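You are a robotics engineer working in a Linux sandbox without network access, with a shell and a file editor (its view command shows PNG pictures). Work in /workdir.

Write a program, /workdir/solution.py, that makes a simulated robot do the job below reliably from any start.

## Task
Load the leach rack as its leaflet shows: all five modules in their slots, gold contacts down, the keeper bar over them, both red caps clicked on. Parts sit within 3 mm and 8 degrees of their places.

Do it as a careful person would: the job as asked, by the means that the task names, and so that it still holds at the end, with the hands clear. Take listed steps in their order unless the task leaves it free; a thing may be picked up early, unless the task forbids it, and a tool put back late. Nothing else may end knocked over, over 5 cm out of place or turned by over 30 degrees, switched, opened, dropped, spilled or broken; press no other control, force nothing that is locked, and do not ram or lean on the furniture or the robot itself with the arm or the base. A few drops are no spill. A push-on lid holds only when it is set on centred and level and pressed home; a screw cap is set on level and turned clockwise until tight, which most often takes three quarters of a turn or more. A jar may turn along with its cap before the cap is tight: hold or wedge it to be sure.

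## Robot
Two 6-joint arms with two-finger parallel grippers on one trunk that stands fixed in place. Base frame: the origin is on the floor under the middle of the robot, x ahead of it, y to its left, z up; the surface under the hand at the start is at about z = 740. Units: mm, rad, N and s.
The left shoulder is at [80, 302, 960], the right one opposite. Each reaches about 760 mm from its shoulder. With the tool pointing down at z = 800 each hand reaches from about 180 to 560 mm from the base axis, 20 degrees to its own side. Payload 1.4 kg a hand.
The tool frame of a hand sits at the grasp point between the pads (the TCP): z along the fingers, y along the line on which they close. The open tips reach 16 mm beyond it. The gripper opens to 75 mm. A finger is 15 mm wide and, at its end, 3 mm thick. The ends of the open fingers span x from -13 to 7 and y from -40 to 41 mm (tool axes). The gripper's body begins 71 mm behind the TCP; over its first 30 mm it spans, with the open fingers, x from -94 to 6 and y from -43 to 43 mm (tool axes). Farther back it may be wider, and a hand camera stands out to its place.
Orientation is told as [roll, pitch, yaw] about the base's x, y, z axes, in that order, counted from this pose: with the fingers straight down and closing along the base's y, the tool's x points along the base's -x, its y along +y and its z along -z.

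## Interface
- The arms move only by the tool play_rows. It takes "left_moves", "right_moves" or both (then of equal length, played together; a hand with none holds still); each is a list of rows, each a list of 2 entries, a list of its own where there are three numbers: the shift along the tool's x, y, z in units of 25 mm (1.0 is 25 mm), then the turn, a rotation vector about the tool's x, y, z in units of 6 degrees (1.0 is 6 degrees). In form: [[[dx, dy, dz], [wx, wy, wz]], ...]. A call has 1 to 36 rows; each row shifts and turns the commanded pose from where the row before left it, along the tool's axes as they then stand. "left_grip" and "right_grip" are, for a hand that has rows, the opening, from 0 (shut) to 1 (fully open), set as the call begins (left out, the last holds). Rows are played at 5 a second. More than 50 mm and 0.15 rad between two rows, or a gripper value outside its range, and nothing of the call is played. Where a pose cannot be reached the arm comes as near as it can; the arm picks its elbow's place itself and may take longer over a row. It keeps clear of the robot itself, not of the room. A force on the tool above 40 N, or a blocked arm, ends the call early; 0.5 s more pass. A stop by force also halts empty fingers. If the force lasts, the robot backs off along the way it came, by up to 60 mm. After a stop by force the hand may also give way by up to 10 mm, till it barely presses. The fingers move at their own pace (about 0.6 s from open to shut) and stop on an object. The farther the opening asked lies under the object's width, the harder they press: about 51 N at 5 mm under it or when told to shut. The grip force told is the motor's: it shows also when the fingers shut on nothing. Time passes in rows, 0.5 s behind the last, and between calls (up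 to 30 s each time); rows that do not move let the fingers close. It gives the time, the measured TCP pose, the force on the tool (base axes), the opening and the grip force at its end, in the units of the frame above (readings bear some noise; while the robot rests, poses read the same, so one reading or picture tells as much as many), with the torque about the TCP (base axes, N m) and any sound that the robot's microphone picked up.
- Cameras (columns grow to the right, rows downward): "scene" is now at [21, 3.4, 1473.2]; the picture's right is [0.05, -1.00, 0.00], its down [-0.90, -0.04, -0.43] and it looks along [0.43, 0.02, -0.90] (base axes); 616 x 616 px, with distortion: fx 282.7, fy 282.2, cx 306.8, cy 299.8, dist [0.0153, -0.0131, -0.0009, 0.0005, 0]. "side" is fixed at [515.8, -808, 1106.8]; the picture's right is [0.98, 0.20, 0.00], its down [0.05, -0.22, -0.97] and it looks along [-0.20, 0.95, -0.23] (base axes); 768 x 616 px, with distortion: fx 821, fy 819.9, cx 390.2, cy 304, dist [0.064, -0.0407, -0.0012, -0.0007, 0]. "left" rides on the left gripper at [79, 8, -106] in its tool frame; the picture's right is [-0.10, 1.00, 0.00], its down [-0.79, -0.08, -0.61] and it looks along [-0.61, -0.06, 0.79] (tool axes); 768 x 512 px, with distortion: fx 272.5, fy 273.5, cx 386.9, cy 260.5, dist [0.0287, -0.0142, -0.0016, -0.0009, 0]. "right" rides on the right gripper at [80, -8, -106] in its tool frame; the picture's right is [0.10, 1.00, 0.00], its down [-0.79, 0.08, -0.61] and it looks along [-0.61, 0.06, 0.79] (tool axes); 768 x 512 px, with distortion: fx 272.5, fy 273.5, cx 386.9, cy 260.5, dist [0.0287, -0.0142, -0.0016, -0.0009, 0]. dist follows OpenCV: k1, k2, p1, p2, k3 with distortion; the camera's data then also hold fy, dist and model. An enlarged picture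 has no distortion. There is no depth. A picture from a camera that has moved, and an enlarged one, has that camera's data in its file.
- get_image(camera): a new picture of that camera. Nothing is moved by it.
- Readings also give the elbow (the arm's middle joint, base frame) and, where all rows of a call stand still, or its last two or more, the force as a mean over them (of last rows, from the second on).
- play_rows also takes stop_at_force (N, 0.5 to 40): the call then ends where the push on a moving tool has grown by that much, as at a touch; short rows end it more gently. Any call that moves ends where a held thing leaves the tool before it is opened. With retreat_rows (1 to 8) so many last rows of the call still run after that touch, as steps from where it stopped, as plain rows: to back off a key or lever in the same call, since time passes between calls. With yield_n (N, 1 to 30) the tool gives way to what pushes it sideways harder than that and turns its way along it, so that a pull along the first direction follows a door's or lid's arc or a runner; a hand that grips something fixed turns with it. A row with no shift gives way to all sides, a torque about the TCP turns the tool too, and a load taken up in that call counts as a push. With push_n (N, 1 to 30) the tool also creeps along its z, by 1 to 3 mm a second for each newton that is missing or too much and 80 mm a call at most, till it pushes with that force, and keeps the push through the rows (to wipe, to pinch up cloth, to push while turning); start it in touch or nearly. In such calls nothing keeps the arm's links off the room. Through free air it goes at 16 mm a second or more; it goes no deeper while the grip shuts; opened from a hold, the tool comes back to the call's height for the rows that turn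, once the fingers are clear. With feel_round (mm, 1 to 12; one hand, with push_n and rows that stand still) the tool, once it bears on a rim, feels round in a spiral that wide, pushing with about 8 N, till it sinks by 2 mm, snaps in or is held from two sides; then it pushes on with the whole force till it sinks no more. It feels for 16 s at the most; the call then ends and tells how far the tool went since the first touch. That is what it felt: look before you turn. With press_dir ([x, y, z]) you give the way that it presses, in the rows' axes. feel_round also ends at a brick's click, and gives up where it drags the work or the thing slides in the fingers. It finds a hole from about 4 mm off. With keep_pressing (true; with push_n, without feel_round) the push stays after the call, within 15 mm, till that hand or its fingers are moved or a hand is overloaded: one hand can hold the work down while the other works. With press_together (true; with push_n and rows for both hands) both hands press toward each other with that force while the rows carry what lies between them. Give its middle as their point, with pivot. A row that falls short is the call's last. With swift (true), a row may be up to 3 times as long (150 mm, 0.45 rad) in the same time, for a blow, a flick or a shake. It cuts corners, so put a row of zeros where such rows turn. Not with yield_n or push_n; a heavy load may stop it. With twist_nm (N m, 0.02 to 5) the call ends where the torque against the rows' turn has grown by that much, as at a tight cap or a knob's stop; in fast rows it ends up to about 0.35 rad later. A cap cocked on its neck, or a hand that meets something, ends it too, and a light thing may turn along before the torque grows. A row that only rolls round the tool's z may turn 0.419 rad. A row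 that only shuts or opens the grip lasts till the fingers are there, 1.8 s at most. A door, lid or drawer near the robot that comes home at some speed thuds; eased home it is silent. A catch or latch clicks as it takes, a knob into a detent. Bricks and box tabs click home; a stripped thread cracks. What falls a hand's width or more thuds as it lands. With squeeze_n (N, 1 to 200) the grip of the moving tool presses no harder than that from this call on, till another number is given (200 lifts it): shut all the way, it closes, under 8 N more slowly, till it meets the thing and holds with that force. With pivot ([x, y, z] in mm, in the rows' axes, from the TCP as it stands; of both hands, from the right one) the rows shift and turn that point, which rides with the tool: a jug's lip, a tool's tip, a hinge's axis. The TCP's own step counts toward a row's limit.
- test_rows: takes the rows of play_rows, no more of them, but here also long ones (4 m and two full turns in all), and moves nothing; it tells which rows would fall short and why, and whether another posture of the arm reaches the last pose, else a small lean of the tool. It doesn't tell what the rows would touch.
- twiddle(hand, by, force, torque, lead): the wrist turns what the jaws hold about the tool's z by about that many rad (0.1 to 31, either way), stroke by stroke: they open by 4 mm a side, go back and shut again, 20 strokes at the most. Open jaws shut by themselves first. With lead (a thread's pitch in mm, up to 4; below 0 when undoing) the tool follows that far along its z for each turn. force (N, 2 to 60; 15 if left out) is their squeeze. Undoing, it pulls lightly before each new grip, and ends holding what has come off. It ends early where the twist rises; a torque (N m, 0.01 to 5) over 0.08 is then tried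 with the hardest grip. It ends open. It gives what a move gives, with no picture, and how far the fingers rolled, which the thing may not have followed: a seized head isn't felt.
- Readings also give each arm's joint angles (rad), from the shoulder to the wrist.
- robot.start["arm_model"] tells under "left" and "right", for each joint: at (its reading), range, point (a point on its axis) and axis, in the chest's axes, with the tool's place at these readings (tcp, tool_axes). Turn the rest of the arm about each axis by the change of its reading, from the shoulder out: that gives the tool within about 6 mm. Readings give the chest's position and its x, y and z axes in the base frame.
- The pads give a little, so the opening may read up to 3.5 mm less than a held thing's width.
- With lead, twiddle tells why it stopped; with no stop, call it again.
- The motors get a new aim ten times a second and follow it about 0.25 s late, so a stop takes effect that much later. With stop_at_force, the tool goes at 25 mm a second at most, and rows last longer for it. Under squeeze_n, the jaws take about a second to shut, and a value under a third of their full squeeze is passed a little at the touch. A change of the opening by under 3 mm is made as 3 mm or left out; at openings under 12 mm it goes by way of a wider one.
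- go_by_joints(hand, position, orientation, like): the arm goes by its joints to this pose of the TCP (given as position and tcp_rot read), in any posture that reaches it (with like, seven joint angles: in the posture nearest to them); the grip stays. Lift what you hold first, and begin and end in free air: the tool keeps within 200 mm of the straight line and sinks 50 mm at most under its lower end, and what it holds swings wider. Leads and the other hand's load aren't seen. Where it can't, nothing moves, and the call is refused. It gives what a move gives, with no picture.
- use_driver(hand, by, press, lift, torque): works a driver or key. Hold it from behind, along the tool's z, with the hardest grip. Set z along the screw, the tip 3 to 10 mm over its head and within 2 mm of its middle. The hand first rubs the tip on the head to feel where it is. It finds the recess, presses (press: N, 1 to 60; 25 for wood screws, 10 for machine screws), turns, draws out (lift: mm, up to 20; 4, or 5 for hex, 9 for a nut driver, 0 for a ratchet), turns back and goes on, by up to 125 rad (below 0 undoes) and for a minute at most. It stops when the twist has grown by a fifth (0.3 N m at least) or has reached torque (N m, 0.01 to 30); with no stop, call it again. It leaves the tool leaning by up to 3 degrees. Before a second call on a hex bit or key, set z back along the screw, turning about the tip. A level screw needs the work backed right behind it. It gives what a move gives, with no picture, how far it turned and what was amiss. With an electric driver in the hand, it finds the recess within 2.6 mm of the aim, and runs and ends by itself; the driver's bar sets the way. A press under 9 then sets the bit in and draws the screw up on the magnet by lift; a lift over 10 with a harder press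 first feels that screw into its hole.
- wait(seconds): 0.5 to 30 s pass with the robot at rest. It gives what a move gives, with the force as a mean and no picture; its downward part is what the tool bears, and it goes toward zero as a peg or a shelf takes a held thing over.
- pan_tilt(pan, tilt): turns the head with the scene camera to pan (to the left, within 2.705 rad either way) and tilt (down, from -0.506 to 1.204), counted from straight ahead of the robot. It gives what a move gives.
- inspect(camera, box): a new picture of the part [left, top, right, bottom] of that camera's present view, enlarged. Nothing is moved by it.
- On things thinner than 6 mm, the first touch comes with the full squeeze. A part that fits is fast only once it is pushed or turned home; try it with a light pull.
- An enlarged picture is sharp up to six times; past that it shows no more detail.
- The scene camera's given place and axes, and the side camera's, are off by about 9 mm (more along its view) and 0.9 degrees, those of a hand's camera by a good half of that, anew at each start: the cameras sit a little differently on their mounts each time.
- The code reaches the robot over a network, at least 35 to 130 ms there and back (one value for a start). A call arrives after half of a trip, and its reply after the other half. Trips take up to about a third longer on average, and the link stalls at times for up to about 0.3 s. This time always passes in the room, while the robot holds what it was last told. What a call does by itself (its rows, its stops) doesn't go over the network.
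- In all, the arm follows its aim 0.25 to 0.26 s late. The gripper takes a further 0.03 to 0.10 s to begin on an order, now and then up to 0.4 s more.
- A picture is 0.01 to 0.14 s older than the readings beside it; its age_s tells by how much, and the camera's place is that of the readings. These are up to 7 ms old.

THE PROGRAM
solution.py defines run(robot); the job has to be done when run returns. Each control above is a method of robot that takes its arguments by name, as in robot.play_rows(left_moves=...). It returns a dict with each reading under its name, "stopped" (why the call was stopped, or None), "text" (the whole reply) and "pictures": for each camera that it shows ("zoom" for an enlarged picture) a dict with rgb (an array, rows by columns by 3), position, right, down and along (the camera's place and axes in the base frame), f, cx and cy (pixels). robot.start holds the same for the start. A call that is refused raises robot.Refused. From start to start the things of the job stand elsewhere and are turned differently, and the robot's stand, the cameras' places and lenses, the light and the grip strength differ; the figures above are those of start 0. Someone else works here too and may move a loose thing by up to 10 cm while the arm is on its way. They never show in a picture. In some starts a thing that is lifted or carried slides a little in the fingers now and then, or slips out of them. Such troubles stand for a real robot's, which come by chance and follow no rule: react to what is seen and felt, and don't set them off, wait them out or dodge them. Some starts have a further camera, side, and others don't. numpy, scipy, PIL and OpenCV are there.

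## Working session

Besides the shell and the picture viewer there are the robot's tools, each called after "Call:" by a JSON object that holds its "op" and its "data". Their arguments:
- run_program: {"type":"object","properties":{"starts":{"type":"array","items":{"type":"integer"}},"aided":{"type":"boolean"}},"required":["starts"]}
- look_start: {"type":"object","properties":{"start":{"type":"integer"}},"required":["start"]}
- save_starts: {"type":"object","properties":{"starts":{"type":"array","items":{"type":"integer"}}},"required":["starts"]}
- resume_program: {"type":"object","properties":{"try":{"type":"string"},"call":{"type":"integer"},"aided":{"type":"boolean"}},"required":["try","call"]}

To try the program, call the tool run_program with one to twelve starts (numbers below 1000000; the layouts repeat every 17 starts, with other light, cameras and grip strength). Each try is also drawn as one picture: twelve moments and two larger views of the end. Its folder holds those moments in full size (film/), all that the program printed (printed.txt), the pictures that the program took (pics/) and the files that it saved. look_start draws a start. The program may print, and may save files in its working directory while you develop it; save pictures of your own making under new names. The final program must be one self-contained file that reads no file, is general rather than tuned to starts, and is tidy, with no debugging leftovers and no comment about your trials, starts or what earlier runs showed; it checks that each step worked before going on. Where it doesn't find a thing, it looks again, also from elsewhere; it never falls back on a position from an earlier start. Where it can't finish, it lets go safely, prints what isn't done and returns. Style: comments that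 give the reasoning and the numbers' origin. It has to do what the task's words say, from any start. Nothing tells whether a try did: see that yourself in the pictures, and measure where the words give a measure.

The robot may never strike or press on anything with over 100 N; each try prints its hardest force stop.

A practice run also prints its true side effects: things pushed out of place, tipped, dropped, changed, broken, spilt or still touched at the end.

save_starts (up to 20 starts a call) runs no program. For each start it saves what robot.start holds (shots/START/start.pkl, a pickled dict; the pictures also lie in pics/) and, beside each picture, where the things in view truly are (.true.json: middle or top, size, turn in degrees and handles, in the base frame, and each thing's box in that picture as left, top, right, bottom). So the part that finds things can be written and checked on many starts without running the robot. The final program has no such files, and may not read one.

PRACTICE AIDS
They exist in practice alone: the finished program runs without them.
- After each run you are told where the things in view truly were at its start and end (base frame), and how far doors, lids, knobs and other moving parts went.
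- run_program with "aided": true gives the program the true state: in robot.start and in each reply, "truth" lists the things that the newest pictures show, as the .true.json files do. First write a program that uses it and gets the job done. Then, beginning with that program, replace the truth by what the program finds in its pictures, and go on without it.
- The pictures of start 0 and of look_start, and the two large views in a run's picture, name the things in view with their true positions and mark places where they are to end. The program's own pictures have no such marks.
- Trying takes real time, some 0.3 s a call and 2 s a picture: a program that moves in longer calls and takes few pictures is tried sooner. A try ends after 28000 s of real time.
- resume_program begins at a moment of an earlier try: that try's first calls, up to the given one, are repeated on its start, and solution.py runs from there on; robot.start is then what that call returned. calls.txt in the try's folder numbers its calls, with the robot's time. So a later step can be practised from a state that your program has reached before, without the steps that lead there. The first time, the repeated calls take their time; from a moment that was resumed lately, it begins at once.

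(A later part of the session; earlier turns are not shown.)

```bash
cd /workdir && sed -n 720,1100p final.py
```

```text
    def picture(self, points=None):
        """A view from the hand camera, enlarged round these points if any are given."""
        box = None if points is None else zoom_box(self.lens, self.pose @ self.mount, points, 3)
        picture = self.link.picture(self.side, box)
        return View(picture, self.pose @ self.mount, [self.hand])


def zoom_box(lens, pose, points, most):
    """A box round the points with the picture's proportions, enlarging so many times at the most."""
    pixels = np.clip(lens.pixels(points, pose), 0, lens.size)
    low, high = pixels.min(0), pixels.max(0)
    size = lens.size * np.clip(((high - low) / lens.size).max(), 1 / most, 1)
    corner = np.clip((low + high - size) / 2, 0, lens.size - size)
    return [int(v) for v in np.r_[corner, corner + size]]


class Head:
    """The scene camera, turned once toward the work and then left still."""

    def __init__(self, link):
        self.link = link
        self.error = np.eye(4)

    def turn_to(self, point):
        toward = point - np.array(self.link.robot.start["pictures"]["scene"]["position"])
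        tilt = np.arctan2(-toward[2], np.hypot(*toward[:2]))
        self.link.call("pan_tilt", pan=float(np.arctan2(toward[1], toward[0])), tilt=float(min(tilt, 1.2)))
        picture = self.link.picture("scene")
        self.lens = View(picture, given_pose(picture))

    def picture(self, points):
        picture = self.link.picture("scene", zoom_box(self.lens, self.lens.pose @ self.error, points, 6))
        return View(picture, given_pose(picture) @ self.error)


def square(middle, half):
    return np.asarray(middle) + np.array([[1, 1, 0], [1, -1, 0], [-1, 1, 0], [-1, -1, 0]]) * half


# ---------------------------------------------------------------- finding things

def blobs(shape, view, z):
    """Level poses at height z for each patch of the shape's tint that has about its length."""
    image = view.tinted(shape.tint)
    scale = view.scale(view.on_plane(view.size / 2, z))[0]
    poses = []
    for threshold, thinnest in shape.patches:
        mask = cv2.morphologyEx((image > threshold).astype(np.uint8), cv2.MORPH_CLOSE, disc(4 * scale))
        mask = cv2.morphologyEx(mask, cv2.MORPH_OPEN, disc(thinnest * scale))
        for contour in cv2.findContours(mask, cv2.RETR_LIST, cv2.CHAIN_APPROX_NONE)[0]:
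            if len(contour) < shape.size[0] * scale:
                continue
            ground = view.on_plane(contour[:, 0], z + shape.corners[:, 2].mean())
            middle, (length, width), angle = cv2.minAreaRect(ground[:, :2].astype(np.float32))
            if width > length:
                length, width, angle = width, length, angle + 90
            # Seen at a slant, a thing's height adds to both its length and its width.
            extra = 1.3 * shape.size[2] + 6
            if 0.7 * shape.size[0] < length < shape.size[0] + extra and width < shape.size[1] + extra:
                if all(np.hypot(*(pose[:2, 3] - middle)) > 3 for pose in poses):
                    poses.append(level([*middle, z], angle * DEG))
    return poses


def disc(width):
    return cv2.getStructuringElement(cv2.MORPH_ELLIPSE, (int(width) | 1,) * 2)


def settle(shape, pose, view, others, span, doubt):
    """Search within span mm of the pose, coarsely and then finely, and fit the best place."""
    start = pose
    while True:
        step = max(span / 8, 0.8)
        turn = step / shape.size[0] * 2
        turns = {} if shape.round else {"yaw": (min(4 * turn, 0.25), min(turn, 0.06))}
        start = search(shape, start, view, others, grid(x=(span, step), y=(span, step), **turns), step)
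        if step < 1.6:
            return Fit(shape, pose, doubt, [view], others, start)
        span = 2.5 * step


def best_of(fits):
    return max(fits, key=lambda fit: sum(fit.share))


def has_its_colour(shape, pose, view, others):
    """Whether the thing's tint shows just inside its outline; chips and labels may hide most of it."""
    points = 0.85 * shape.outline(view, pose, others)[0] + 0.15 * shape.corners.mean(0)
    return np.percentile(sample(view.tinted(shape.tint), view.pixels(apply(pose, points))), 75) > shape.patches[0][0]


def end_face(view, middle, axis):
    """Of a cap's end with this middle and axis: whether it has the dark hole, and how uneven it looks."""
    first = unit(np.cross(axis, view.eye - middle) + 1e-6)
    angles = np.arange(32)[:, None] * np.pi / 16
    ring = np.cos(angles) * first + np.sin(angles) * np.cross(axis, first)
    soft = cv2.GaussianBlur(view.rgb, (0, 0), 0.7)
    hole, face = (np.vstack([sample(soft, view.pixels(middle + radius * ring)) for radius in radii])
                  for radii in ([1.8], [4.4, 5.2, 6]))      # the hole's radius is 3 mm, the face's 7
    colour = np.median(face, 0)
    return np.median(hole[:, 0]) < 0.8 * colour[0], np.abs(face - colour).mean() / max(colour[0], 1)


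def cap_fits(pose, view, others):
    """A cap near this pose, fitted as standing and as lying on its side."""
    doubt = spread([4, 4, 1.5], [0.5, 0.5, 20])
    return (Fit(CAP, pose, doubt, [view], others),
            best_of(Fit(CAP_ON_SIDE, pose @ level([0, 0, 0], turn * DEG), doubt, [view], others)
                    for turn in range(-90, 90, 30)))


def cap_attitude(pose, view, others):
    """How a cap lies, from a close view: its shape, its pose, and the share of its outline found.

    Seen along its axis from half above, a lying cap has a standing one's outline. But its ends are
    smooth, to about 2 %, while its fluted side is uneven by 5 % and more.
    """
    standing, lying = cap_fits(pose, view, others)
    hole_up, top = end_face(view, apply(standing.pose, 2 * CAP_MIDDLE), Z)
    middle, axis = apply(lying.pose, CAP_MIDDLE), lying.pose[:3, 0]
    facing = unit(view.eye - middle) @ axis
    hole, end = end_face(view, middle + 8 * np.sign(facing) * axis, axis)
    end_seen = abs(facing) > 0.4
    if standing.share[0] - 6 * top > lying.share[0] - 6 * min(end, 0.1) + 0.3 * (hole and end_seen):
        return CAP_HOLE_UP if hole_up else CAP, standing.pose, standing.share[0]
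    flipped = end_seen and hole == (facing > 0)
    return CAP_ON_SIDE, lying.pose @ level([0, 0, 0], np.pi * flipped), lying.share[0]


# ---------------------------------------------------------------- the job

# The leaflet's steps in their order, as poses in the rack's frame. Within a step the far seat,
# which is the hardest to reach, gets the first choice of the parts.
SEATS = ([(LONG, level([x, 0, 0], 90 * DEG)) for x in LONG_SLOTS[::-1]]
         + [(SHORT, level([x, 0, 0], 90 * DEG)) for x in SHORT_SLOTS[::-1]]
         + [(BAR, level([0, 0, SHOULDER_Z], 0))]
         + [(CAP, level([side * POST_X, 0, SHOULDER_Z + 8], 0)) for side in (1, -1)])
MODULES = len(LONG_SLOTS + SHORT_SLOTS)

# How each thing is handled: the width gripped, the opening to let it go, how far it sinks from
# first touch, and its grips, the best first. A grip is the height of the fingertips over the
# thing's origin, the pads' distance from its middle, and the opening with which they come down.
Handling = collections.namedtuple("Handling", "width free sink grips")
HANDLING = {LONG: Handling(3, 13, SOCKET_Z, [(16, 0, 28), (16, 22, 28), (16, 44, 28), (16, 0, 15)]),
            SHORT: Handling(3, 13, SOCKET_Z, [(16, 0, 28), (16, 16, 28), (16, 0, 15)]),
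            BAR: Handling(12, 28, PIN_TIP_Z - SHOULDER_Z, [(12, 0, 38), (12, 14, 38), (17, 0, 26)]),
            CAP: Handling(15.6, 28, PIN_TIP_Z - SHOULDER_Z - 8,
                          [(5, 0, 36), (5, 0, 27), (9.5, 0, 36), (9.5, 0, 27)]),
            CAP_ON_SIDE: Handling(15.6, 32, 0, [(3.5, 0, 36), (3.5, 0, 27)]),
            CAP_HOLE_UP: Handling(15.6, 32, 0, [(3.5, 0, 36), (3.5, 0, 27)]),
            RACK: Handling(12, 36, 0, [(18, POST_X, 36), (22, POST_X, 28)])}
# At -12 degrees a push on the fingertips hardly loads the wrist. Past -50 the hand camera, and
# past 35 the fingers' backs, come down to the height of the fingertips.
LEANS = (-12, -22, -32, 0, 15, -42, -50, 35)
# In the tool frame: the middle of the fingers' ends, and that of the part of the pads that grips.
TIP, PAD = np.array([0.5, 0, 15.5]), np.array([-3, 0, 3.5])
Plan = collections.namedtuple("Plan", "cost arm pose seat grasp opening")
NO_PLAN = Plan(np.inf, *[None] * 5)
STANDING = spread([4, 4, 0.01], [0.01, 0.01, 2])    # the doubt about a rack that can only have slid


def grasp_of(tip, lean, offset):
    """The tool in a part's frame, its camera toward -x, with the lowest corner of the fingers at height tip."""
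    turn = pointing_down(0, lean)
    return frame([-offset - turn[0] @ PAD, 0, tip + 6.5 * abs(np.sin(lean)) - turn[2] @ TIP], turn)


def turned(shape, pose):
    """The poses in which the part looks the same."""
    return [pose @ level([0, 0, 0], 2 * np.pi * k / shape.ways) for k in range(shape.ways)]


def between_pads(held):
    """The held pose after the pads have laid the part's y axis along their own."""
    across = held[:3, 1] * np.sign(held[1, 1])
    turn = rot(np.cross(across, Y)) @ held[:3, :3]
    middle = apply(held, Z * 15) * [1, 0, 1]
    return frame(middle - turn @ Z * 15, turn)


def ends_off(shape, place, pose):
    """How far the two ends of a part at this pose lie from those of its place, in the place's axes."""
    ends = np.outer([-1, 1], X) * (0 if shape.round else shape.size[0] / 2)
    return apply(inverse(place) @ pose, ends) - ends


def holds(arm, shape):
    """Whether the shut fingers have the part between them; the pads give by about 1 mm."""
    return HANDLING[shape].width / 2 - 0.5 < arm.opening < HANDLING[shape].width + 2


def cheapest(plans):
    return min(plans, key=lambda plan: plan.cost, default=NO_PLAN)


class Job:
    def __init__(self, robot):
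        link = Link(robot)
        self.sounds = link.sounds
        self.arms = [Arm(link, side) for side in ("left", "right")]
        self.head = Head(link)
        self.rack = self.board = None
        self.loose = []         # (shape, pose) of the parts that lie about
        self.seated = []        # (shape, pose in the rack's frame)
        self.holders = []       # (shape, pose) of the blocks in which the modules stood
        self.failed = []        # tool poses of grips that came to nothing
        self.drawn = 0          # how far the rack has been drawn toward the robot

    # ------------------------------------------------------------ getting to know the place

    @property
    def travel_height(self):
        """A module hangs 33 mm under the TCP, and the bar's handle stands 59 mm over the plate."""
        return (PLATE_Z if self.rack is None else self.rack[2, 3]) + 108

    def park(self, arm):
        """Beside the board and well over the things there, out of the scene camera's way."""
        goal = frame([290, arm.sign * 440, 960], pointing_down(arm.sign * 20 * DEG, 0))
        if np.linalg.norm(arm.pose[:3, 3] - goal[:3, 3]) > 30:
            arm.follow(arm.crossing(arm.angles(goal), self.travel_height + 20))
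        arm.get_in_step()

    def search_rack(self, middle, doubt):
        """The rack's pose by the scene camera, from pictures round this point."""
        for x, y in itertools.product((0, -130, 130), (0, 200, -200)):
            view = self.head.picture(square(middle + [x, y, 0], 220))
            for pose in blobs(RACK, view, middle[2]):
                close = self.head.picture(square(pose[:3, 3], 110))
                fit = best_of(settle(RACK, way, close, self.surroundings(way)[1:1 + len(self.seated)], 10, doubt)
                              for way in (pose, pose @ level([0, 0, 0], 90 * DEG)))
                if fit.share[0] > 0.7:
                    return max(turned(RACK, fit.pose), key=lambda pose: pose[0, 0])
        raise Trouble("the rack is not to be seen")

    def viewpoint(self, arm, point, yaws, leans, distance):
        """The first of these tool poses in reach from which the hand camera has a free view of the point."""
        for yaw, lean in itertools.product(yaws, leans):
            turn = pointing_down(arm.sign * yaw * DEG, lean * DEG)
            # The view is free from the picture's top down to the fingertips, 33 degrees off the tool's z.
            goal = frame(point - turn @ (arm.mount[:3, 3] + distance * (rot(-Y * 19 * DEG) @ Z)), turn)
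            goal[2, 3] = max(goal[2, 3], self.rack[2, 3] + 90)
            if self.strain(arm, goal, FULL_OPENING, []) < np.inf:
                return goal
        return None

    def calibrate(self, ahead):
        """Find the joints' offsets, the cameras' true poses and the rack's, from looks at the rack."""
        for arm in self.arms:
            self.park(arm)
        self.head.error = np.eye(4)
        self.head.turn_to(ahead)
        by_head = self.search_rack(ahead, spread(15, 2))
        # The scene camera errs most along its view, so the table's height is the better guess there.
        spot = self.head.lens.on_plane(self.head.lens.pixels(by_head[:3, 3]), PLATE_Z)[0]
        self.rack = guess = level(spot, yaw_of(by_head))
        sights = []
        for arm in self.arms:
            self.sight_rack(arm, guess, sights)
            self.park(arm)

        def misfit(x):
            moved = nudged(self.head.lens.pose, x) @ inverse(self.head.lens.pose) @ by_head
            return np.r_[gap(self.rack, moved) / spread([0.2, 0.2, 0.7], [0.3, 0.3, 0.1]),
                         x / spread([10, 10, 20], 1)]

        self.head.error = nudged(np.eye(4), least_squares(misfit, np.zeros(6)).x)
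        view = self.head.picture(square(self.rack[:3, 3], 105))
        fit = settle(RACK, self.rack, view, [], 10, STANDING)
        if fit.share[0] < 0.6 or np.hypot(*gap(self.rack, fit.pose)[:2]) > 3:
            raise Trouble("the rack was moved while the hand cameras measured it")
        board = self.rack @ frame(-Z * 8)
        view = self.head.picture(square(board[:3, 3], 330))
        doubt = spread([50, 50, 0.1], [0.01, 0.01, 10])
        self.board = best_of(settle(BOARD, board @ frame([x, y, 0]), view, [], 24, doubt)
                             for x, y in itertools.product((-40, 0, 40), repeat=2)).pose

    def sight_rack(self, arm, guess, sights):
        """Look at the rack from postures like those of the work, and adjust after each look."""
        views, before = [], len(sights)
        for yaw, leans, distance in ((0, (-5, -20, -35), 270), (-45, (0, -15, -30, -40), 240),
                                     (-90, (-10, -25, -40), 230), (-75, (-35, -45), 200),
                                     (-20, (-35, -45), 200), (30, (-15, -30, -40), 230)):
            goal = self.viewpoint(arm, self.rack[:3, 3], [yaw], leans, distance)
            if goal is None:
                continue
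            arm.approach(goal, height=self.travel_height + 20, opening=FULL_OPENING)
            view = arm.picture()
            views.append(view)
            if len(views) == 1:
                arm.mount = find_mount(arm.side, views)
                view.pose = arm.pose @ arm.mount
            for rise in (0, -20, 20):
                fit = settle(RACK, shifted(self.rack, Z * rise), view, [], 45, spread(20, 5))
                fit = Fit(RACK, fit.pose, spread(20, 5), [view], reaches=(6, 3, 3, 1.5, 0.8, 0.8))
                if fit.share[0] > 0.8:
                    sights.append((arm, arm.motors, inverse(view.pose) @ fit.pose))
                    self.adjust(guess, sights)
                    break
        if len(sights) - before < 2:
            raise Trouble(f"the {arm.side} hand's camera does not make out the rack")
        arm.mount = find_mount(arm.side, views)
        self.adjust(guess, sights)

    def adjust(self, guess, sights):
        """Set the joints' offsets and the rack's pose so that all sights of it agree."""
        middles = {arm: arm.angles(frame([400, arm.sign * 150, 820], pointing_down(0, 0))) for arm in self.arms}

        def unpack(x):
            return dict(zip(self.arms, (x[:6], x[6:12]))), level(guess[:3, 3] + x[12:15], yaw_of(guess) + x[15])

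        def misfit(x):
            offsets, rack = unpack(x)
            off = [gap(rack, arm.chain.pose(q + offsets[arm]) @ arm.mount @ seen) for arm, q, seen in sights]
            # The offsets may turn the tool by degrees, but they shift it by some millimetres only.
            shifts = [gap(arm.chain.pose(q), arm.chain.pose(q + offsets[arm]))[:3] for arm, q in middles.items()]
            return np.r_[np.ravel(off / spread(0.7, 0.2)), np.ravel(shifts) / 5,
                         x[:12] / 0.06, x[12:] / [15, 15, 10, 0.02]]

        offsets, self.rack = unpack(least_squares(misfit, np.zeros(16), x_scale="jac").x)
        for arm in self.arms:
            arm.offsets = offsets[arm]

    def floor(self, point):
        """The height of what a thing at this place would stand on."""
        for shape, pose in ((RACK, self.rack), (BOARD, self.board)):
            if np.all(np.abs(apply(inverse(pose), point)[:2]) < shape.size[:2] / 2):
                return pose[2, 3]
        return self.board[2, 3] - 8

    def surroundings(self, rack=None, without=None):
        """All that is known to stand about, as (shape, pose): first the rack, then what it holds."""
        rack = self.rack if rack is None else rack
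        things = [(RACK, rack)] + [(shape, rack @ seat) for shape, seat in self.seated]
        return things + [(shape, pose) for shape, pose in self.loose if pose is not without] + self.holders

    def spot_parts(self, view):
        """Add the loose parts that this view shows to those known."""
        fixed = self.surroundings()[:1 + len(self.seated)]
        for shape in (BAR, CAP, LONG, SHORT):
            found = []
            for pose in blobs(shape, view, self.board[2, 3]):
                floor = self.floor(pose[:3, 3])
                if shape in HOLDERS and floor >= self.rack[2, 3]:
                    continue        # a module that stands on the rack is a seated one
                pose[:3, 3] = view.on_plane(view.pixels(pose[:3, 3]), floor)[0]
                others = fixed + ([(HOLDERS[shape], pose)] if shape in HOLDERS else [])
                tilt = 5 if shape is BAR else 0.5       # the bar may hang over the board's edge
                fit = settle(shape, pose, view, others, 8, spread([8, 8, 0.7], [tilt, tilt, 8]))
                # How a cap lies is told from near by; here any attitude will do.
                share = (best_of(cap_fits(fit.pose, view, others)) if shape is CAP else fit).share[0]
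                whole = view.inside(view.pixels(apply(fit.pose, shape.corners))).all()
                # The leaflet stands behind the board, and its drawings match up to 3/4 of an outline.
                behind = apply(inverse(self.board), pose[:3, 3])[0] > BOARD.size[0] / 2
                if whole and share > (0.82 if behind or shape is CAP else 0.55):
                    found.append((share, fit.pose))
            for _, pose in sorted(found, key=lambda pair: -pair[0]):
                if all(clearance(shape, pose, kind, place) > 0 and np.linalg.norm((place - pose)[:3, 3]) > 14
                       for kind, place in self.loose + fixed[1:]):
                    self.loose.append((shape, pose))
                    if shape in HOLDERS and all(np.hypot(*gap(pose, known)[:2]) > 20 for _, known in self.holders):
                        self.holders.append((HOLDERS[shape], pose))

    def views_of_table(self):
        """Pictures of the board, then of the table round it, then the same places from the hands."""
        near = [(0, -180), (0, 180), (0, 0)]
        far = list(itertools.product((-110, 110), (-90, 90, -270, 270)))
        for x, y in near + far:
            yield self.head.picture(square(apply(self.board, [x, y, 0]), 150))
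        for x, y in sorted(far, key=lambda tile: (tile[1] > 0, tile[0], tile[1])):
            arm, other = self.arms if y > 0 else self.arms[::-1]
            point = apply(self.board, [x, y, 0])
            goal = self.viewpoint(arm, point, (0, -45, -90), (-5, -20, -35), 260)
            if goal is not None:
                self.park(other)
                arm.approach(goal, height=self.travel_height + 20, opening=FULL_OPENING)
                yield arm.picture()

    def survey(self, wanted):
        """Look over the whole board, and go on looking while fewer parts are known than wanted lists."""
        self.loose = []
        for number, view in enumerate(self.views_of_table()):
```

```bash
cd /workdir && sed -n 1100,1480p final.py
```

```text
        for number, view in enumerate(self.views_of_table()):
            self.spot_parts(view)
            if number >= 2 and self.knows(wanted):
                break
        for arm in self.arms:
            self.park(arm)

    def knows(self, wanted):
        have = collections.Counter(shape.name for shape, _ in self.loose)
        return not collections.Counter(shape.name for shape in wanted) - have

    def take_stock(self):
        """With the hands out of the way, see where the rack stands and how many seats are filled."""
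        for arm in self.arms:
            self.park(arm)
        view = self.head.picture(square(self.rack[:3, 3] + Z * 20, 105))
        fit = settle(RACK, self.rack, view, self.surroundings()[1:], 10, STANDING)
        if fit.share[0] > 0.6:
            self.rack = fit.pose
        else:       # someone has given it a new place
            self.rack, self.drawn = self.search_rack(self.rack[:3, 3], STANDING * 3), 0
            view = self.head.picture(square(self.rack[:3, 3] + Z * 20, 105))
        expected = SEATS[:len(self.seated) + 1]
        self.seated = []
        for number, (shape, seat) in enumerate(expected):
            others = [(RACK, self.rack)] + [(kind, self.rack @ at) for kind, at in expected if at is not seat]
            doubt = {CAP: spread([0.3, 0.3, 3], 0.5), BAR: spread([0.7, 0.7, 3], 0.5)}.get(
                shape, spread([3, 0.5, 3], [1, 3, 0.5]))
            fit = Fit(shape, self.rack @ seat, doubt, [view], others)
            rise = ends_off(shape, self.rack @ seat, fit.pose)[:, 2].max()
            if fit.share[0] < 0.4 or not has_its_colour(shape, fit.pose, view, others):
                break
            # A cap that has not clicked stands 1.8 mm high; the picture alone must be sure of less.
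            unheard = shape is CAP and self.sounds["snap"] - self.sounds["pop"] < number - MODULES
            if rise > (0.7 if unheard else 5 if shape is BAR else 3):
                self.loose = [(shape, fit.pose)] + [pair for pair in self.loose if pair[0].name != shape.name]
                break
            self.seated.append((shape, seat))

    # ------------------------------------------------------------ choosing hand and grip

    def strain(self, arm, goal, opening, things):
        """How hard a tool pose is on reach, joint limits and elbow room; infinite where it won't do."""
        q, error = arm.chain.solve(shifted(goal, Z * 45), arm.chain.zero)
        margin = np.minimum(q - arm.chain.low, arm.chain.high - q)
        if error > 0.1 or margin.min() < 0.12:
            return np.inf
        hand = gripper(opening)
        room = min([clearance(hand, goal, STAND, np.eye(4)) - 12]
                   + [clearance(hand, goal, shape, pose) for shape, pose in things
                      if np.linalg.norm(pose[:3, 3] - goal[:3, 3]) < 130 + shape.size[:2].max() / 2])
        if room < 1:
            return np.inf
        outside = self.board is not None and clearance(hand, goal, MARGINS, self.board) < 0
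        return (0.5 / margin[2]) ** 2 + (0.15 / np.delete(margin, 2).min()) ** 2 + (3 / room) ** 2 + 5 * outside

    def grips(self, shape):
        """All ways to grip the thing, as (cost, arm, grasp, opening)."""
        sides = (0, 90, 180, 270) if shape is CAP_ON_SIDE else (0,)
        for (rank, (tip, offset, opening)), lean, side, arm in itertools.product(
                enumerate(HANDLING[shape].grips), LEANS, sides, self.arms):
            grasp = level([0, 0, 0], side * DEG) @ grasp_of(tip, lean * DEG, offset)
            yield ((lean + 12) / 22) ** 2 + 0.3 * rank, arm, grasp, opening

    def plan(self, shape, pose, seats, rack):
        """The easiest way to take the part from its pose to one of the seats, given in the frame of that rack."""
        ground = [(BOARD, self.board), (TABLE, self.board)]
        at_start = self.surroundings(without=pose) + ground
        at_seat = self.surroundings(rack, without=pose) + ground

        def doubts(goal):
            """A grip like one that has failed is tried again only when others have, too."""
            return 2 * sum(np.all(np.abs(gap(goal, other)) < spread(15, 6)) for other in self.failed)

        best = NO_PLAN
        for cost, arm, grasp, opening in self.grips(shape):
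            if cost > best.cost:
                continue
            taking, start = min(((self.strain(arm, way @ grasp, opening, at_start) + doubts(way @ grasp), way)
                                 for way in turned(shape, pose)), key=lambda pair: pair[0])
            if cost + taking < best.cost:
                putting, end = min(((self.strain(arm, rack @ way @ grasp, HANDLING[shape].free, at_seat), way)
                                    for seat in seats for way in turned(shape, seat)), key=lambda pair: pair[0])
                best = cheapest([best, Plan(cost + taking + putting, arm, start, end, grasp, opening)])
        return best

    def choose(self, shape, seat, rack):
        """The easiest plan for any of the loose parts that belong in this seat."""
        return cheapest(self.plan(shape, pose, [seat], rack) for kind, pose in self.loose if kind is shape)

    # ------------------------------------------------------------ taking and seating a part

    def take(self, shape, plan):
        """Grip the part and give its pose in the tool frame; None for a cap that lies otherwise than thought."""
        arm, pose, views = plan.arm, plan.pose, []
        self.loose = [pair for pair in self.loose if np.linalg.norm((pair[1] - pose)[:3, 3]) > 1]
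        others = [thing for thing in self.surroundings() if thing[0] is not RACK or shape is not RACK]
        self.failed.append(pose @ plan.grasp)
        doubt = {BAR: spread([4, 6, 4], 5), CAP_ON_SIDE: spread([4, 6, 1.5], [0.5, 0.5, 15])}.get(
            shape, spread([4, 6, 1.5], [1, 0.3, 4]))
        for rise in (60, 0, 0, 0, 0, 0):
            arm.approach(shifted(pose @ plan.grasp, Z * rise), 30 if rise else 38,
                         self.travel_height if rise else None, plan.opening)
            views[1:] = [arm.picture(np.vstack([square(corner, 15) for corner in apply(pose, shape.corners)]))]
            alone = settle(shape, pose, views[-1], others, 12 if rise else 5, doubt)
            # The first look and the latest lie apart, so together they tell the distance.
            fit = Fit(shape, plan.pose, doubt, views, others, alone.pose)
            if rise and shape.name == CAP.name:     # lower down, the hand's shadow lies on it
                kind, place, share = cap_attitude(fit.pose, views[0], others)
                if share > 0.6 and (kind is not shape or not kind.round and place[:3, 0] @ pose[:3, 0] < 0.9):
                    self.failed.pop()
                    self.loose.append((kind, place))
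                    return None
            pose = fit.pose
            off = gap(pose @ frame(plan.grasp[:3, 3]), arm.pose @ frame(rotation=plan.grasp[:3, :3].T))
            if max(alone.share[0], fit.share[-1]) < 0.3:
                raise Trouble(f"the {shape.name} is not where it was")
            if not rise and np.all(np.abs(off[:3]) < [2.5, 2, 1.5]):
                break
        arm.grip(0)
        if not holds(arm, shape):
            arm.grip(plan.opening)
            raise Trouble(f"the fingers missed the {shape.name}")
        self.failed.pop()
        return inverse(arm.pose) @ pose

    def release(self, arm, shape):
        """Take the push off, open the fingers and draw them straight up."""
        arm.wanted = arm.motors
        arm.play([arm.wanted - arm.lags()] * 2)
        arm.grip(HANDLING[shape].free)
        arm.slide(Z * 40)

    def set_down(self, arm, shape, goal):
        """Let go of the held part with the tool at the goal; if it lands on something, try again first."""
        for _ in range(3):
            with contextlib.suppress(Trouble):
                arm.approach(shifted(goal, Z * 15), height=self.travel_height)
                arm.slide(-Z * 15, step=5)
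            if np.linalg.norm((arm.pose - goal)[:3, 3]) < 8:
                break
        self.release(arm, shape)

    def measure(self, arm, shape, held):
        """The rack's pose in this arm's reckoning, the part's in the tool frame, and whether both cameras saw it."""
        if not holds(arm, shape):
            raise Trouble(f"the {shape.name} has slipped out of the fingers")
        part = arm.pose @ between_pads(held)
        near = arm.picture(np.vstack([apply(self.rack, RACK.corners), apply(part, shape.corners)]))
        far = self.head.picture(square(self.rack[:3, 3] + Z * 30, 105))
        far.hiding = near.hiding
        hidden = self.surroundings()[1:] + [(shape, part)]
        by_hand = settle(RACK, self.rack, near, hidden, 6, spread([4, 4, 1.5], [0.5, 0.5, 2]))
        by_head = settle(RACK, self.rack, far, hidden, 6, STANDING)
        # The arm may hide the plate from the scene camera, and the modules may hide it from a low hand.
        if by_hand.share[0] < 0.5 and by_head.share[0] < 0.7:
            raise Trouble("the rack is not where it was")
        self.rack = by_head.pose if by_head.share[0] >= 0.7 else self.rack
        rack = by_hand.pose if by_hand.share[0] >= 0.5 else self.rack
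        far.pose = rack @ inverse(self.rack) @ far.pose
        hidden = self.surroundings(rack)
        # The pads fix the part sideways; in their plane it may have slid or turned. The hand camera
        # sees a module edge on, so there the scene camera leads the search. It tells the distance of a
        # cap poorly, so that is sought only up and down, the way its weight and the pin push it.
        doubt = spread([0.8, 0.3, 2] if shape is CAP else [3, 0.3, 2], [0.4, 2, 0.4])
        fit = Fit(shape, part, doubt, [near, far], hidden)
        for step, enough in ((1, 1.8), (2.5, 1.0)):
            if sum(fit.share) < enough:
                spans = {} if shape is CAP else {"x": (10 * step, step), "pitch": (8 * step * DEG, 2 * step * DEG)}
                steps = grid(z=(8 * step, step), **spans)
                start = search(shape, part, far if shape in HOLDERS else near, hidden, steps, step)
                slid = Fit(shape, start, doubt, [near, far], hidden)
                if sum(slid.share) > sum(fit.share) + 0.15:
                    fit = slid
        return rack, inverse(arm.pose) @ fit.pose, min(fit.share) > 0.5

    def lower(self, shape, plan, held):
        """Bring the held part over its seat, by sight, and let it down into it.

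        The arm comes to rest a good millimetre off, anew each time, and a seat takes about as much.
        """
        arm, sink, rack, snaps = plan.arm, HANDLING[shape].sink, self.rack, self.sounds["snap"]
        known = held        # what one camera alone tells is not built upon, lest its errors add up
        aim = np.zeros(2)
        for attempt in range(30):
            rise = sink + (4 if attempt else 20)
            hover = plan.seat @ frame([*aim, rise])
            arm.approach(rack @ hover @ inverse(held), height=None if attempt else self.travel_height)
            rack, held, sure = self.measure(arm, shape, known)
            known = held if sure else known
            off = ends_off(shape, rack @ hover, arm.pose @ held)
            if not attempt or np.any(np.abs(off) > np.array([1, 0.9, 3]) + min(0.06 * attempt, 0.7)):
                continue
            arm.slide(-Z * (rise + 2), step=7)
            if self.sounds["snap"] > snaps:
                return
            rack, held, _ = self.measure(arm, shape, known)
            off = ends_off(shape, rack @ plan.seat, arm.pose @ held)
            # A part that has missed stays up by its whole sink, at one end at least, or goes down beside.
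            if np.all(np.abs(off) < [5, 2.5, max(6, sink - 6)]):
                if shape is not CAP and off[:, 2].max() > 3:
                    arm.press(12)       # it rubs on one side, and the soft arm pushes with only 5 N
                if shape is not CAP or self.click(arm, snaps):
                    return
            # It slides off on the side to which it erred, so the next aim goes a little to the other.
            miss = off[:, :2].mean(0)
            aim = np.clip(aim - 0.6 * miss / max(np.linalg.norm(miss), 1), -2, 2)
        raise Trouble(f"the {shape.name} does not go into its place")

    def click(self, arm, snaps):
        """Press the held cap down by steps till it snaps, and tell if it did; more could pry it off again."""
        for force in (7, 10, 13, 16, 20):
            if self.sounds["snap"] > snaps:
                break
            arm.press(force)
        return self.sounds["snap"] > snaps

    def seat(self, shape, plan, held):
        """Lower the held part into its seat; after a failure, stand back, look at the rack anew and try again."""
        for tries_left in (2, 1, 0):
            try:
                return self.lower(shape, plan, held)
            except Trouble as trouble:
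                if not tries_left or not holds(plan.arm, shape):
                    raise
                print(f"Trying again: {trouble}.")
                self.take_stock()

    def load(self, shape, plan):
        """Take a loose part to its seat, or else put it back."""
        arm = plan.arm
        held = self.take(shape, plan)
        if held is None:
            return
        origin = arm.pose
        try:
            if shape is CAP and np.linalg.norm((self.rack @ plan.seat - plan.pose)[:3, 3]) < 4:
                self.click(arm, self.sounds["snap"])      # it sits on its post already
            else:
                self.seat(shape, plan, held)
        except Trouble:
            if holds(arm, shape):
                self.failed.append(origin)
                self.set_down(arm, shape, origin)
            raise
        self.release(arm, shape)

    def move_cap(self):
        """Turn a fallen cap a quarter toward standing; if it can't be turned or seated from there, bring it nearer."""
        shape, pose = next(pair for pair in self.loose if pair[0].name == CAP.name)
        things = self.surroundings(without=pose)
        spots = [self.board @ frame([x, y, 0]) for x in (-90, -30, 30) for y in range(-210, 211, 60)]
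        spots = [spot for spot in spots if all(clearance(CAP, spot, *thing) > 25 for thing in things)]
        spots.sort(key=lambda spot: np.linalg.norm(spot[:2, 3] - [360, np.sign(pose[1, 3]) * 150]))
        yaws = [0] if shape.round else range(0, 360, 30)
        seats = [inverse(self.rack) @ spot @ level([0, 0, 0], yaw * DEG) for spot in spots[:2] for yaw in yaws]
        # The leans allow 70 degrees. It then stands on its rim, and falls the rest when let go.
        tipped = [inverse(self.rack) @ spot @ level(Z * 9.5, yaw * DEG) @ frame(rotation=rot(-Y * 70 * DEG))
                  @ frame(-CAP_MIDDLE) for spot in spots[:3] for yaw in range(0, 360, 45)]

        def with_next_step(plan):
            goals = [SEATS[len(self.seated)][1]] if shape is CAP else tipped
            later = self.plan(shape, self.rack @ plan.seat, goals, self.rack)
            return plan._replace(cost=plan.cost + min(later.cost, 99))

        plan = NO_PLAN if shape is CAP else self.plan(shape, pose, tipped, self.rack)
        if plan.arm is None:
            plans = (self.plan(shape, pose, [seat], self.rack) for seat in seats)
            plan = cheapest(with_next_step(plan) for plan in plans if plan.arm)
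        if plan.arm is None:
            raise Trouble("a cap lies out of reach")
        held = self.take(shape, plan)
        if held is not None:
            self.set_down(plan.arm, shape, self.rack @ plan.seat @ inverse(held))

    def place_rack(self, seats, choices):
        """Draw the rack nearer by its post, or slide it back, as little from its place as these seats allow."""
        def moved(drawn):
            return shifted(self.rack, X * (self.drawn - drawn))

        def hardest(drawn):
            if drawn != self.drawn and any(clearance(RACK, moved(way), *thing) < 3
                                           for way in np.linspace(self.drawn, drawn, 4)[1:]
                                           for thing in self.loose + self.holders):
                return np.inf
            return max(min(self.choose(shape, seat, moved(drawn)).cost, 99) for shape, seat in seats)

        costs = {}
        for drawn in choices:
            costs[drawn] = hardest(drawn)
            if costs[drawn] < 3.4:      # about the cost of a 40 degree lean with the elbow still well bent
                break
        drawn = min(costs, key=costs.get)
        if abs(drawn - self.drawn) < 6 or costs[drawn] == np.inf:
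            return
        things = self.surroundings()
        plan = cheapest(Plan(cost + self.strain(arm, self.rack @ grasp, opening, things)
                             + self.strain(arm, moved(drawn) @ grasp, opening, []),
                             arm, self.rack, np.eye(4), grasp, opening)
                        for cost, arm, grasp, opening in self.grips(RACK))
        if plan.cost == np.inf:
            raise Trouble("the rack's post is out of reach")
        arm = plan.arm
        self.take(RACK, plan)
        start, shift = arm.pose[:3, 3], X * (self.drawn - drawn)
        try:
            # The soft joints give by 10 to 30 mm before the rack follows, so the rest is asked for again.
            for _ in range(4):
                rest = (start + shift - arm.pose[:3, 3]) * [1, 1, 0]
                if np.linalg.norm(rest) < 3:
                    break
                arm.slide(rest, step=6)
        finally:
            shift = (arm.pose[:3, 3] - start) * [1, 1, 0]
            self.rack, self.drawn = shifted(self.rack, shift), self.drawn - shift[0]
            self.release(arm, RACK)
        self.take_stock()

    # ------------------------------------------------------------ the whole

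    def next_step(self):
        """Do what the first empty seat needs."""
        done = len(self.seated)
        shape, seat = SEATS[done]
        if not self.knows([shape]):
            self.survey([kind for kind, _ in SEATS[done:]])
        if not self.knows([shape]):
            raise Trouble(f"no {shape.name} is to be seen")
        if done == 0:
            self.place_rack([SEATS[0], SEATS[len(LONG_SLOTS)]], (0, 35, 60, 75))
        elif done == MODULES and self.drawn > 41:
            # Bar and caps are within reach at 35 mm, which leaves the rack inside the 5 cm allowed.
            self.place_rack([SEATS[MODULES]], (35,))
        plan = self.choose(shape, seat, self.rack)
        if plan.arm:
            self.load(shape, plan)
        elif shape is CAP:
            self.move_cap()
        else:
            raise Trouble(f"no {shape.name} is within reach")

    def work(self):
        for tries_left, y in zip((3, 2, 1, 0), (0, 0, 300, -300)):
            try:
                self.calibrate(np.array([470, y, PLATE_Z]))
                break
            except Trouble as trouble:
                if not tries_left:
                    raise
                print(f"Trying again: {trouble}.")
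        setbacks = 0
        for _ in range(4 * len(SEATS)):
            try:
                self.take_stock()
                if len(self.seated) == len(SEATS):
                    return
                self.next_step()
            except Trouble as trouble:
                setbacks, self.loose = setbacks + 1, []
                if setbacks > 8:
                    raise
                print(f"Trying again: {trouble}.")
        raise Trouble("the steps do not get on")


def run(robot):
    job = Job(robot)
    try:
        job.work()
        print("The rack is loaded: five modules, the keeper bar and both caps.")
    except (Trouble, robot.Refused) as trouble:
        missing = collections.Counter(shape.name for shape, _ in SEATS[len(job.seated):])
        print(f"Not finished: {trouble}. Not in place:", ", ".join(f"{n} x {name}" for name, n in missing.items()))
        for arm in job.arms:
            with contextlib.suppress(Trouble, robot.Refused):
                job.park(arm)
```

```bash
cd /workdir && cp solution.py solution_dev029.py && cp -r src src_029 && cp final.py solution.py && python -c "import ast;ast.parse(open('solution.py').read())" && grep -nE "open\(|say\(|imwrite|pickle|truth|save" solution.py; md5sum solution.py; awk 'length>120' solution.py | wc -l
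```

```text
1ae2b7afbb1b7f6568a8a6ead8df4e78  solution.py
0
```

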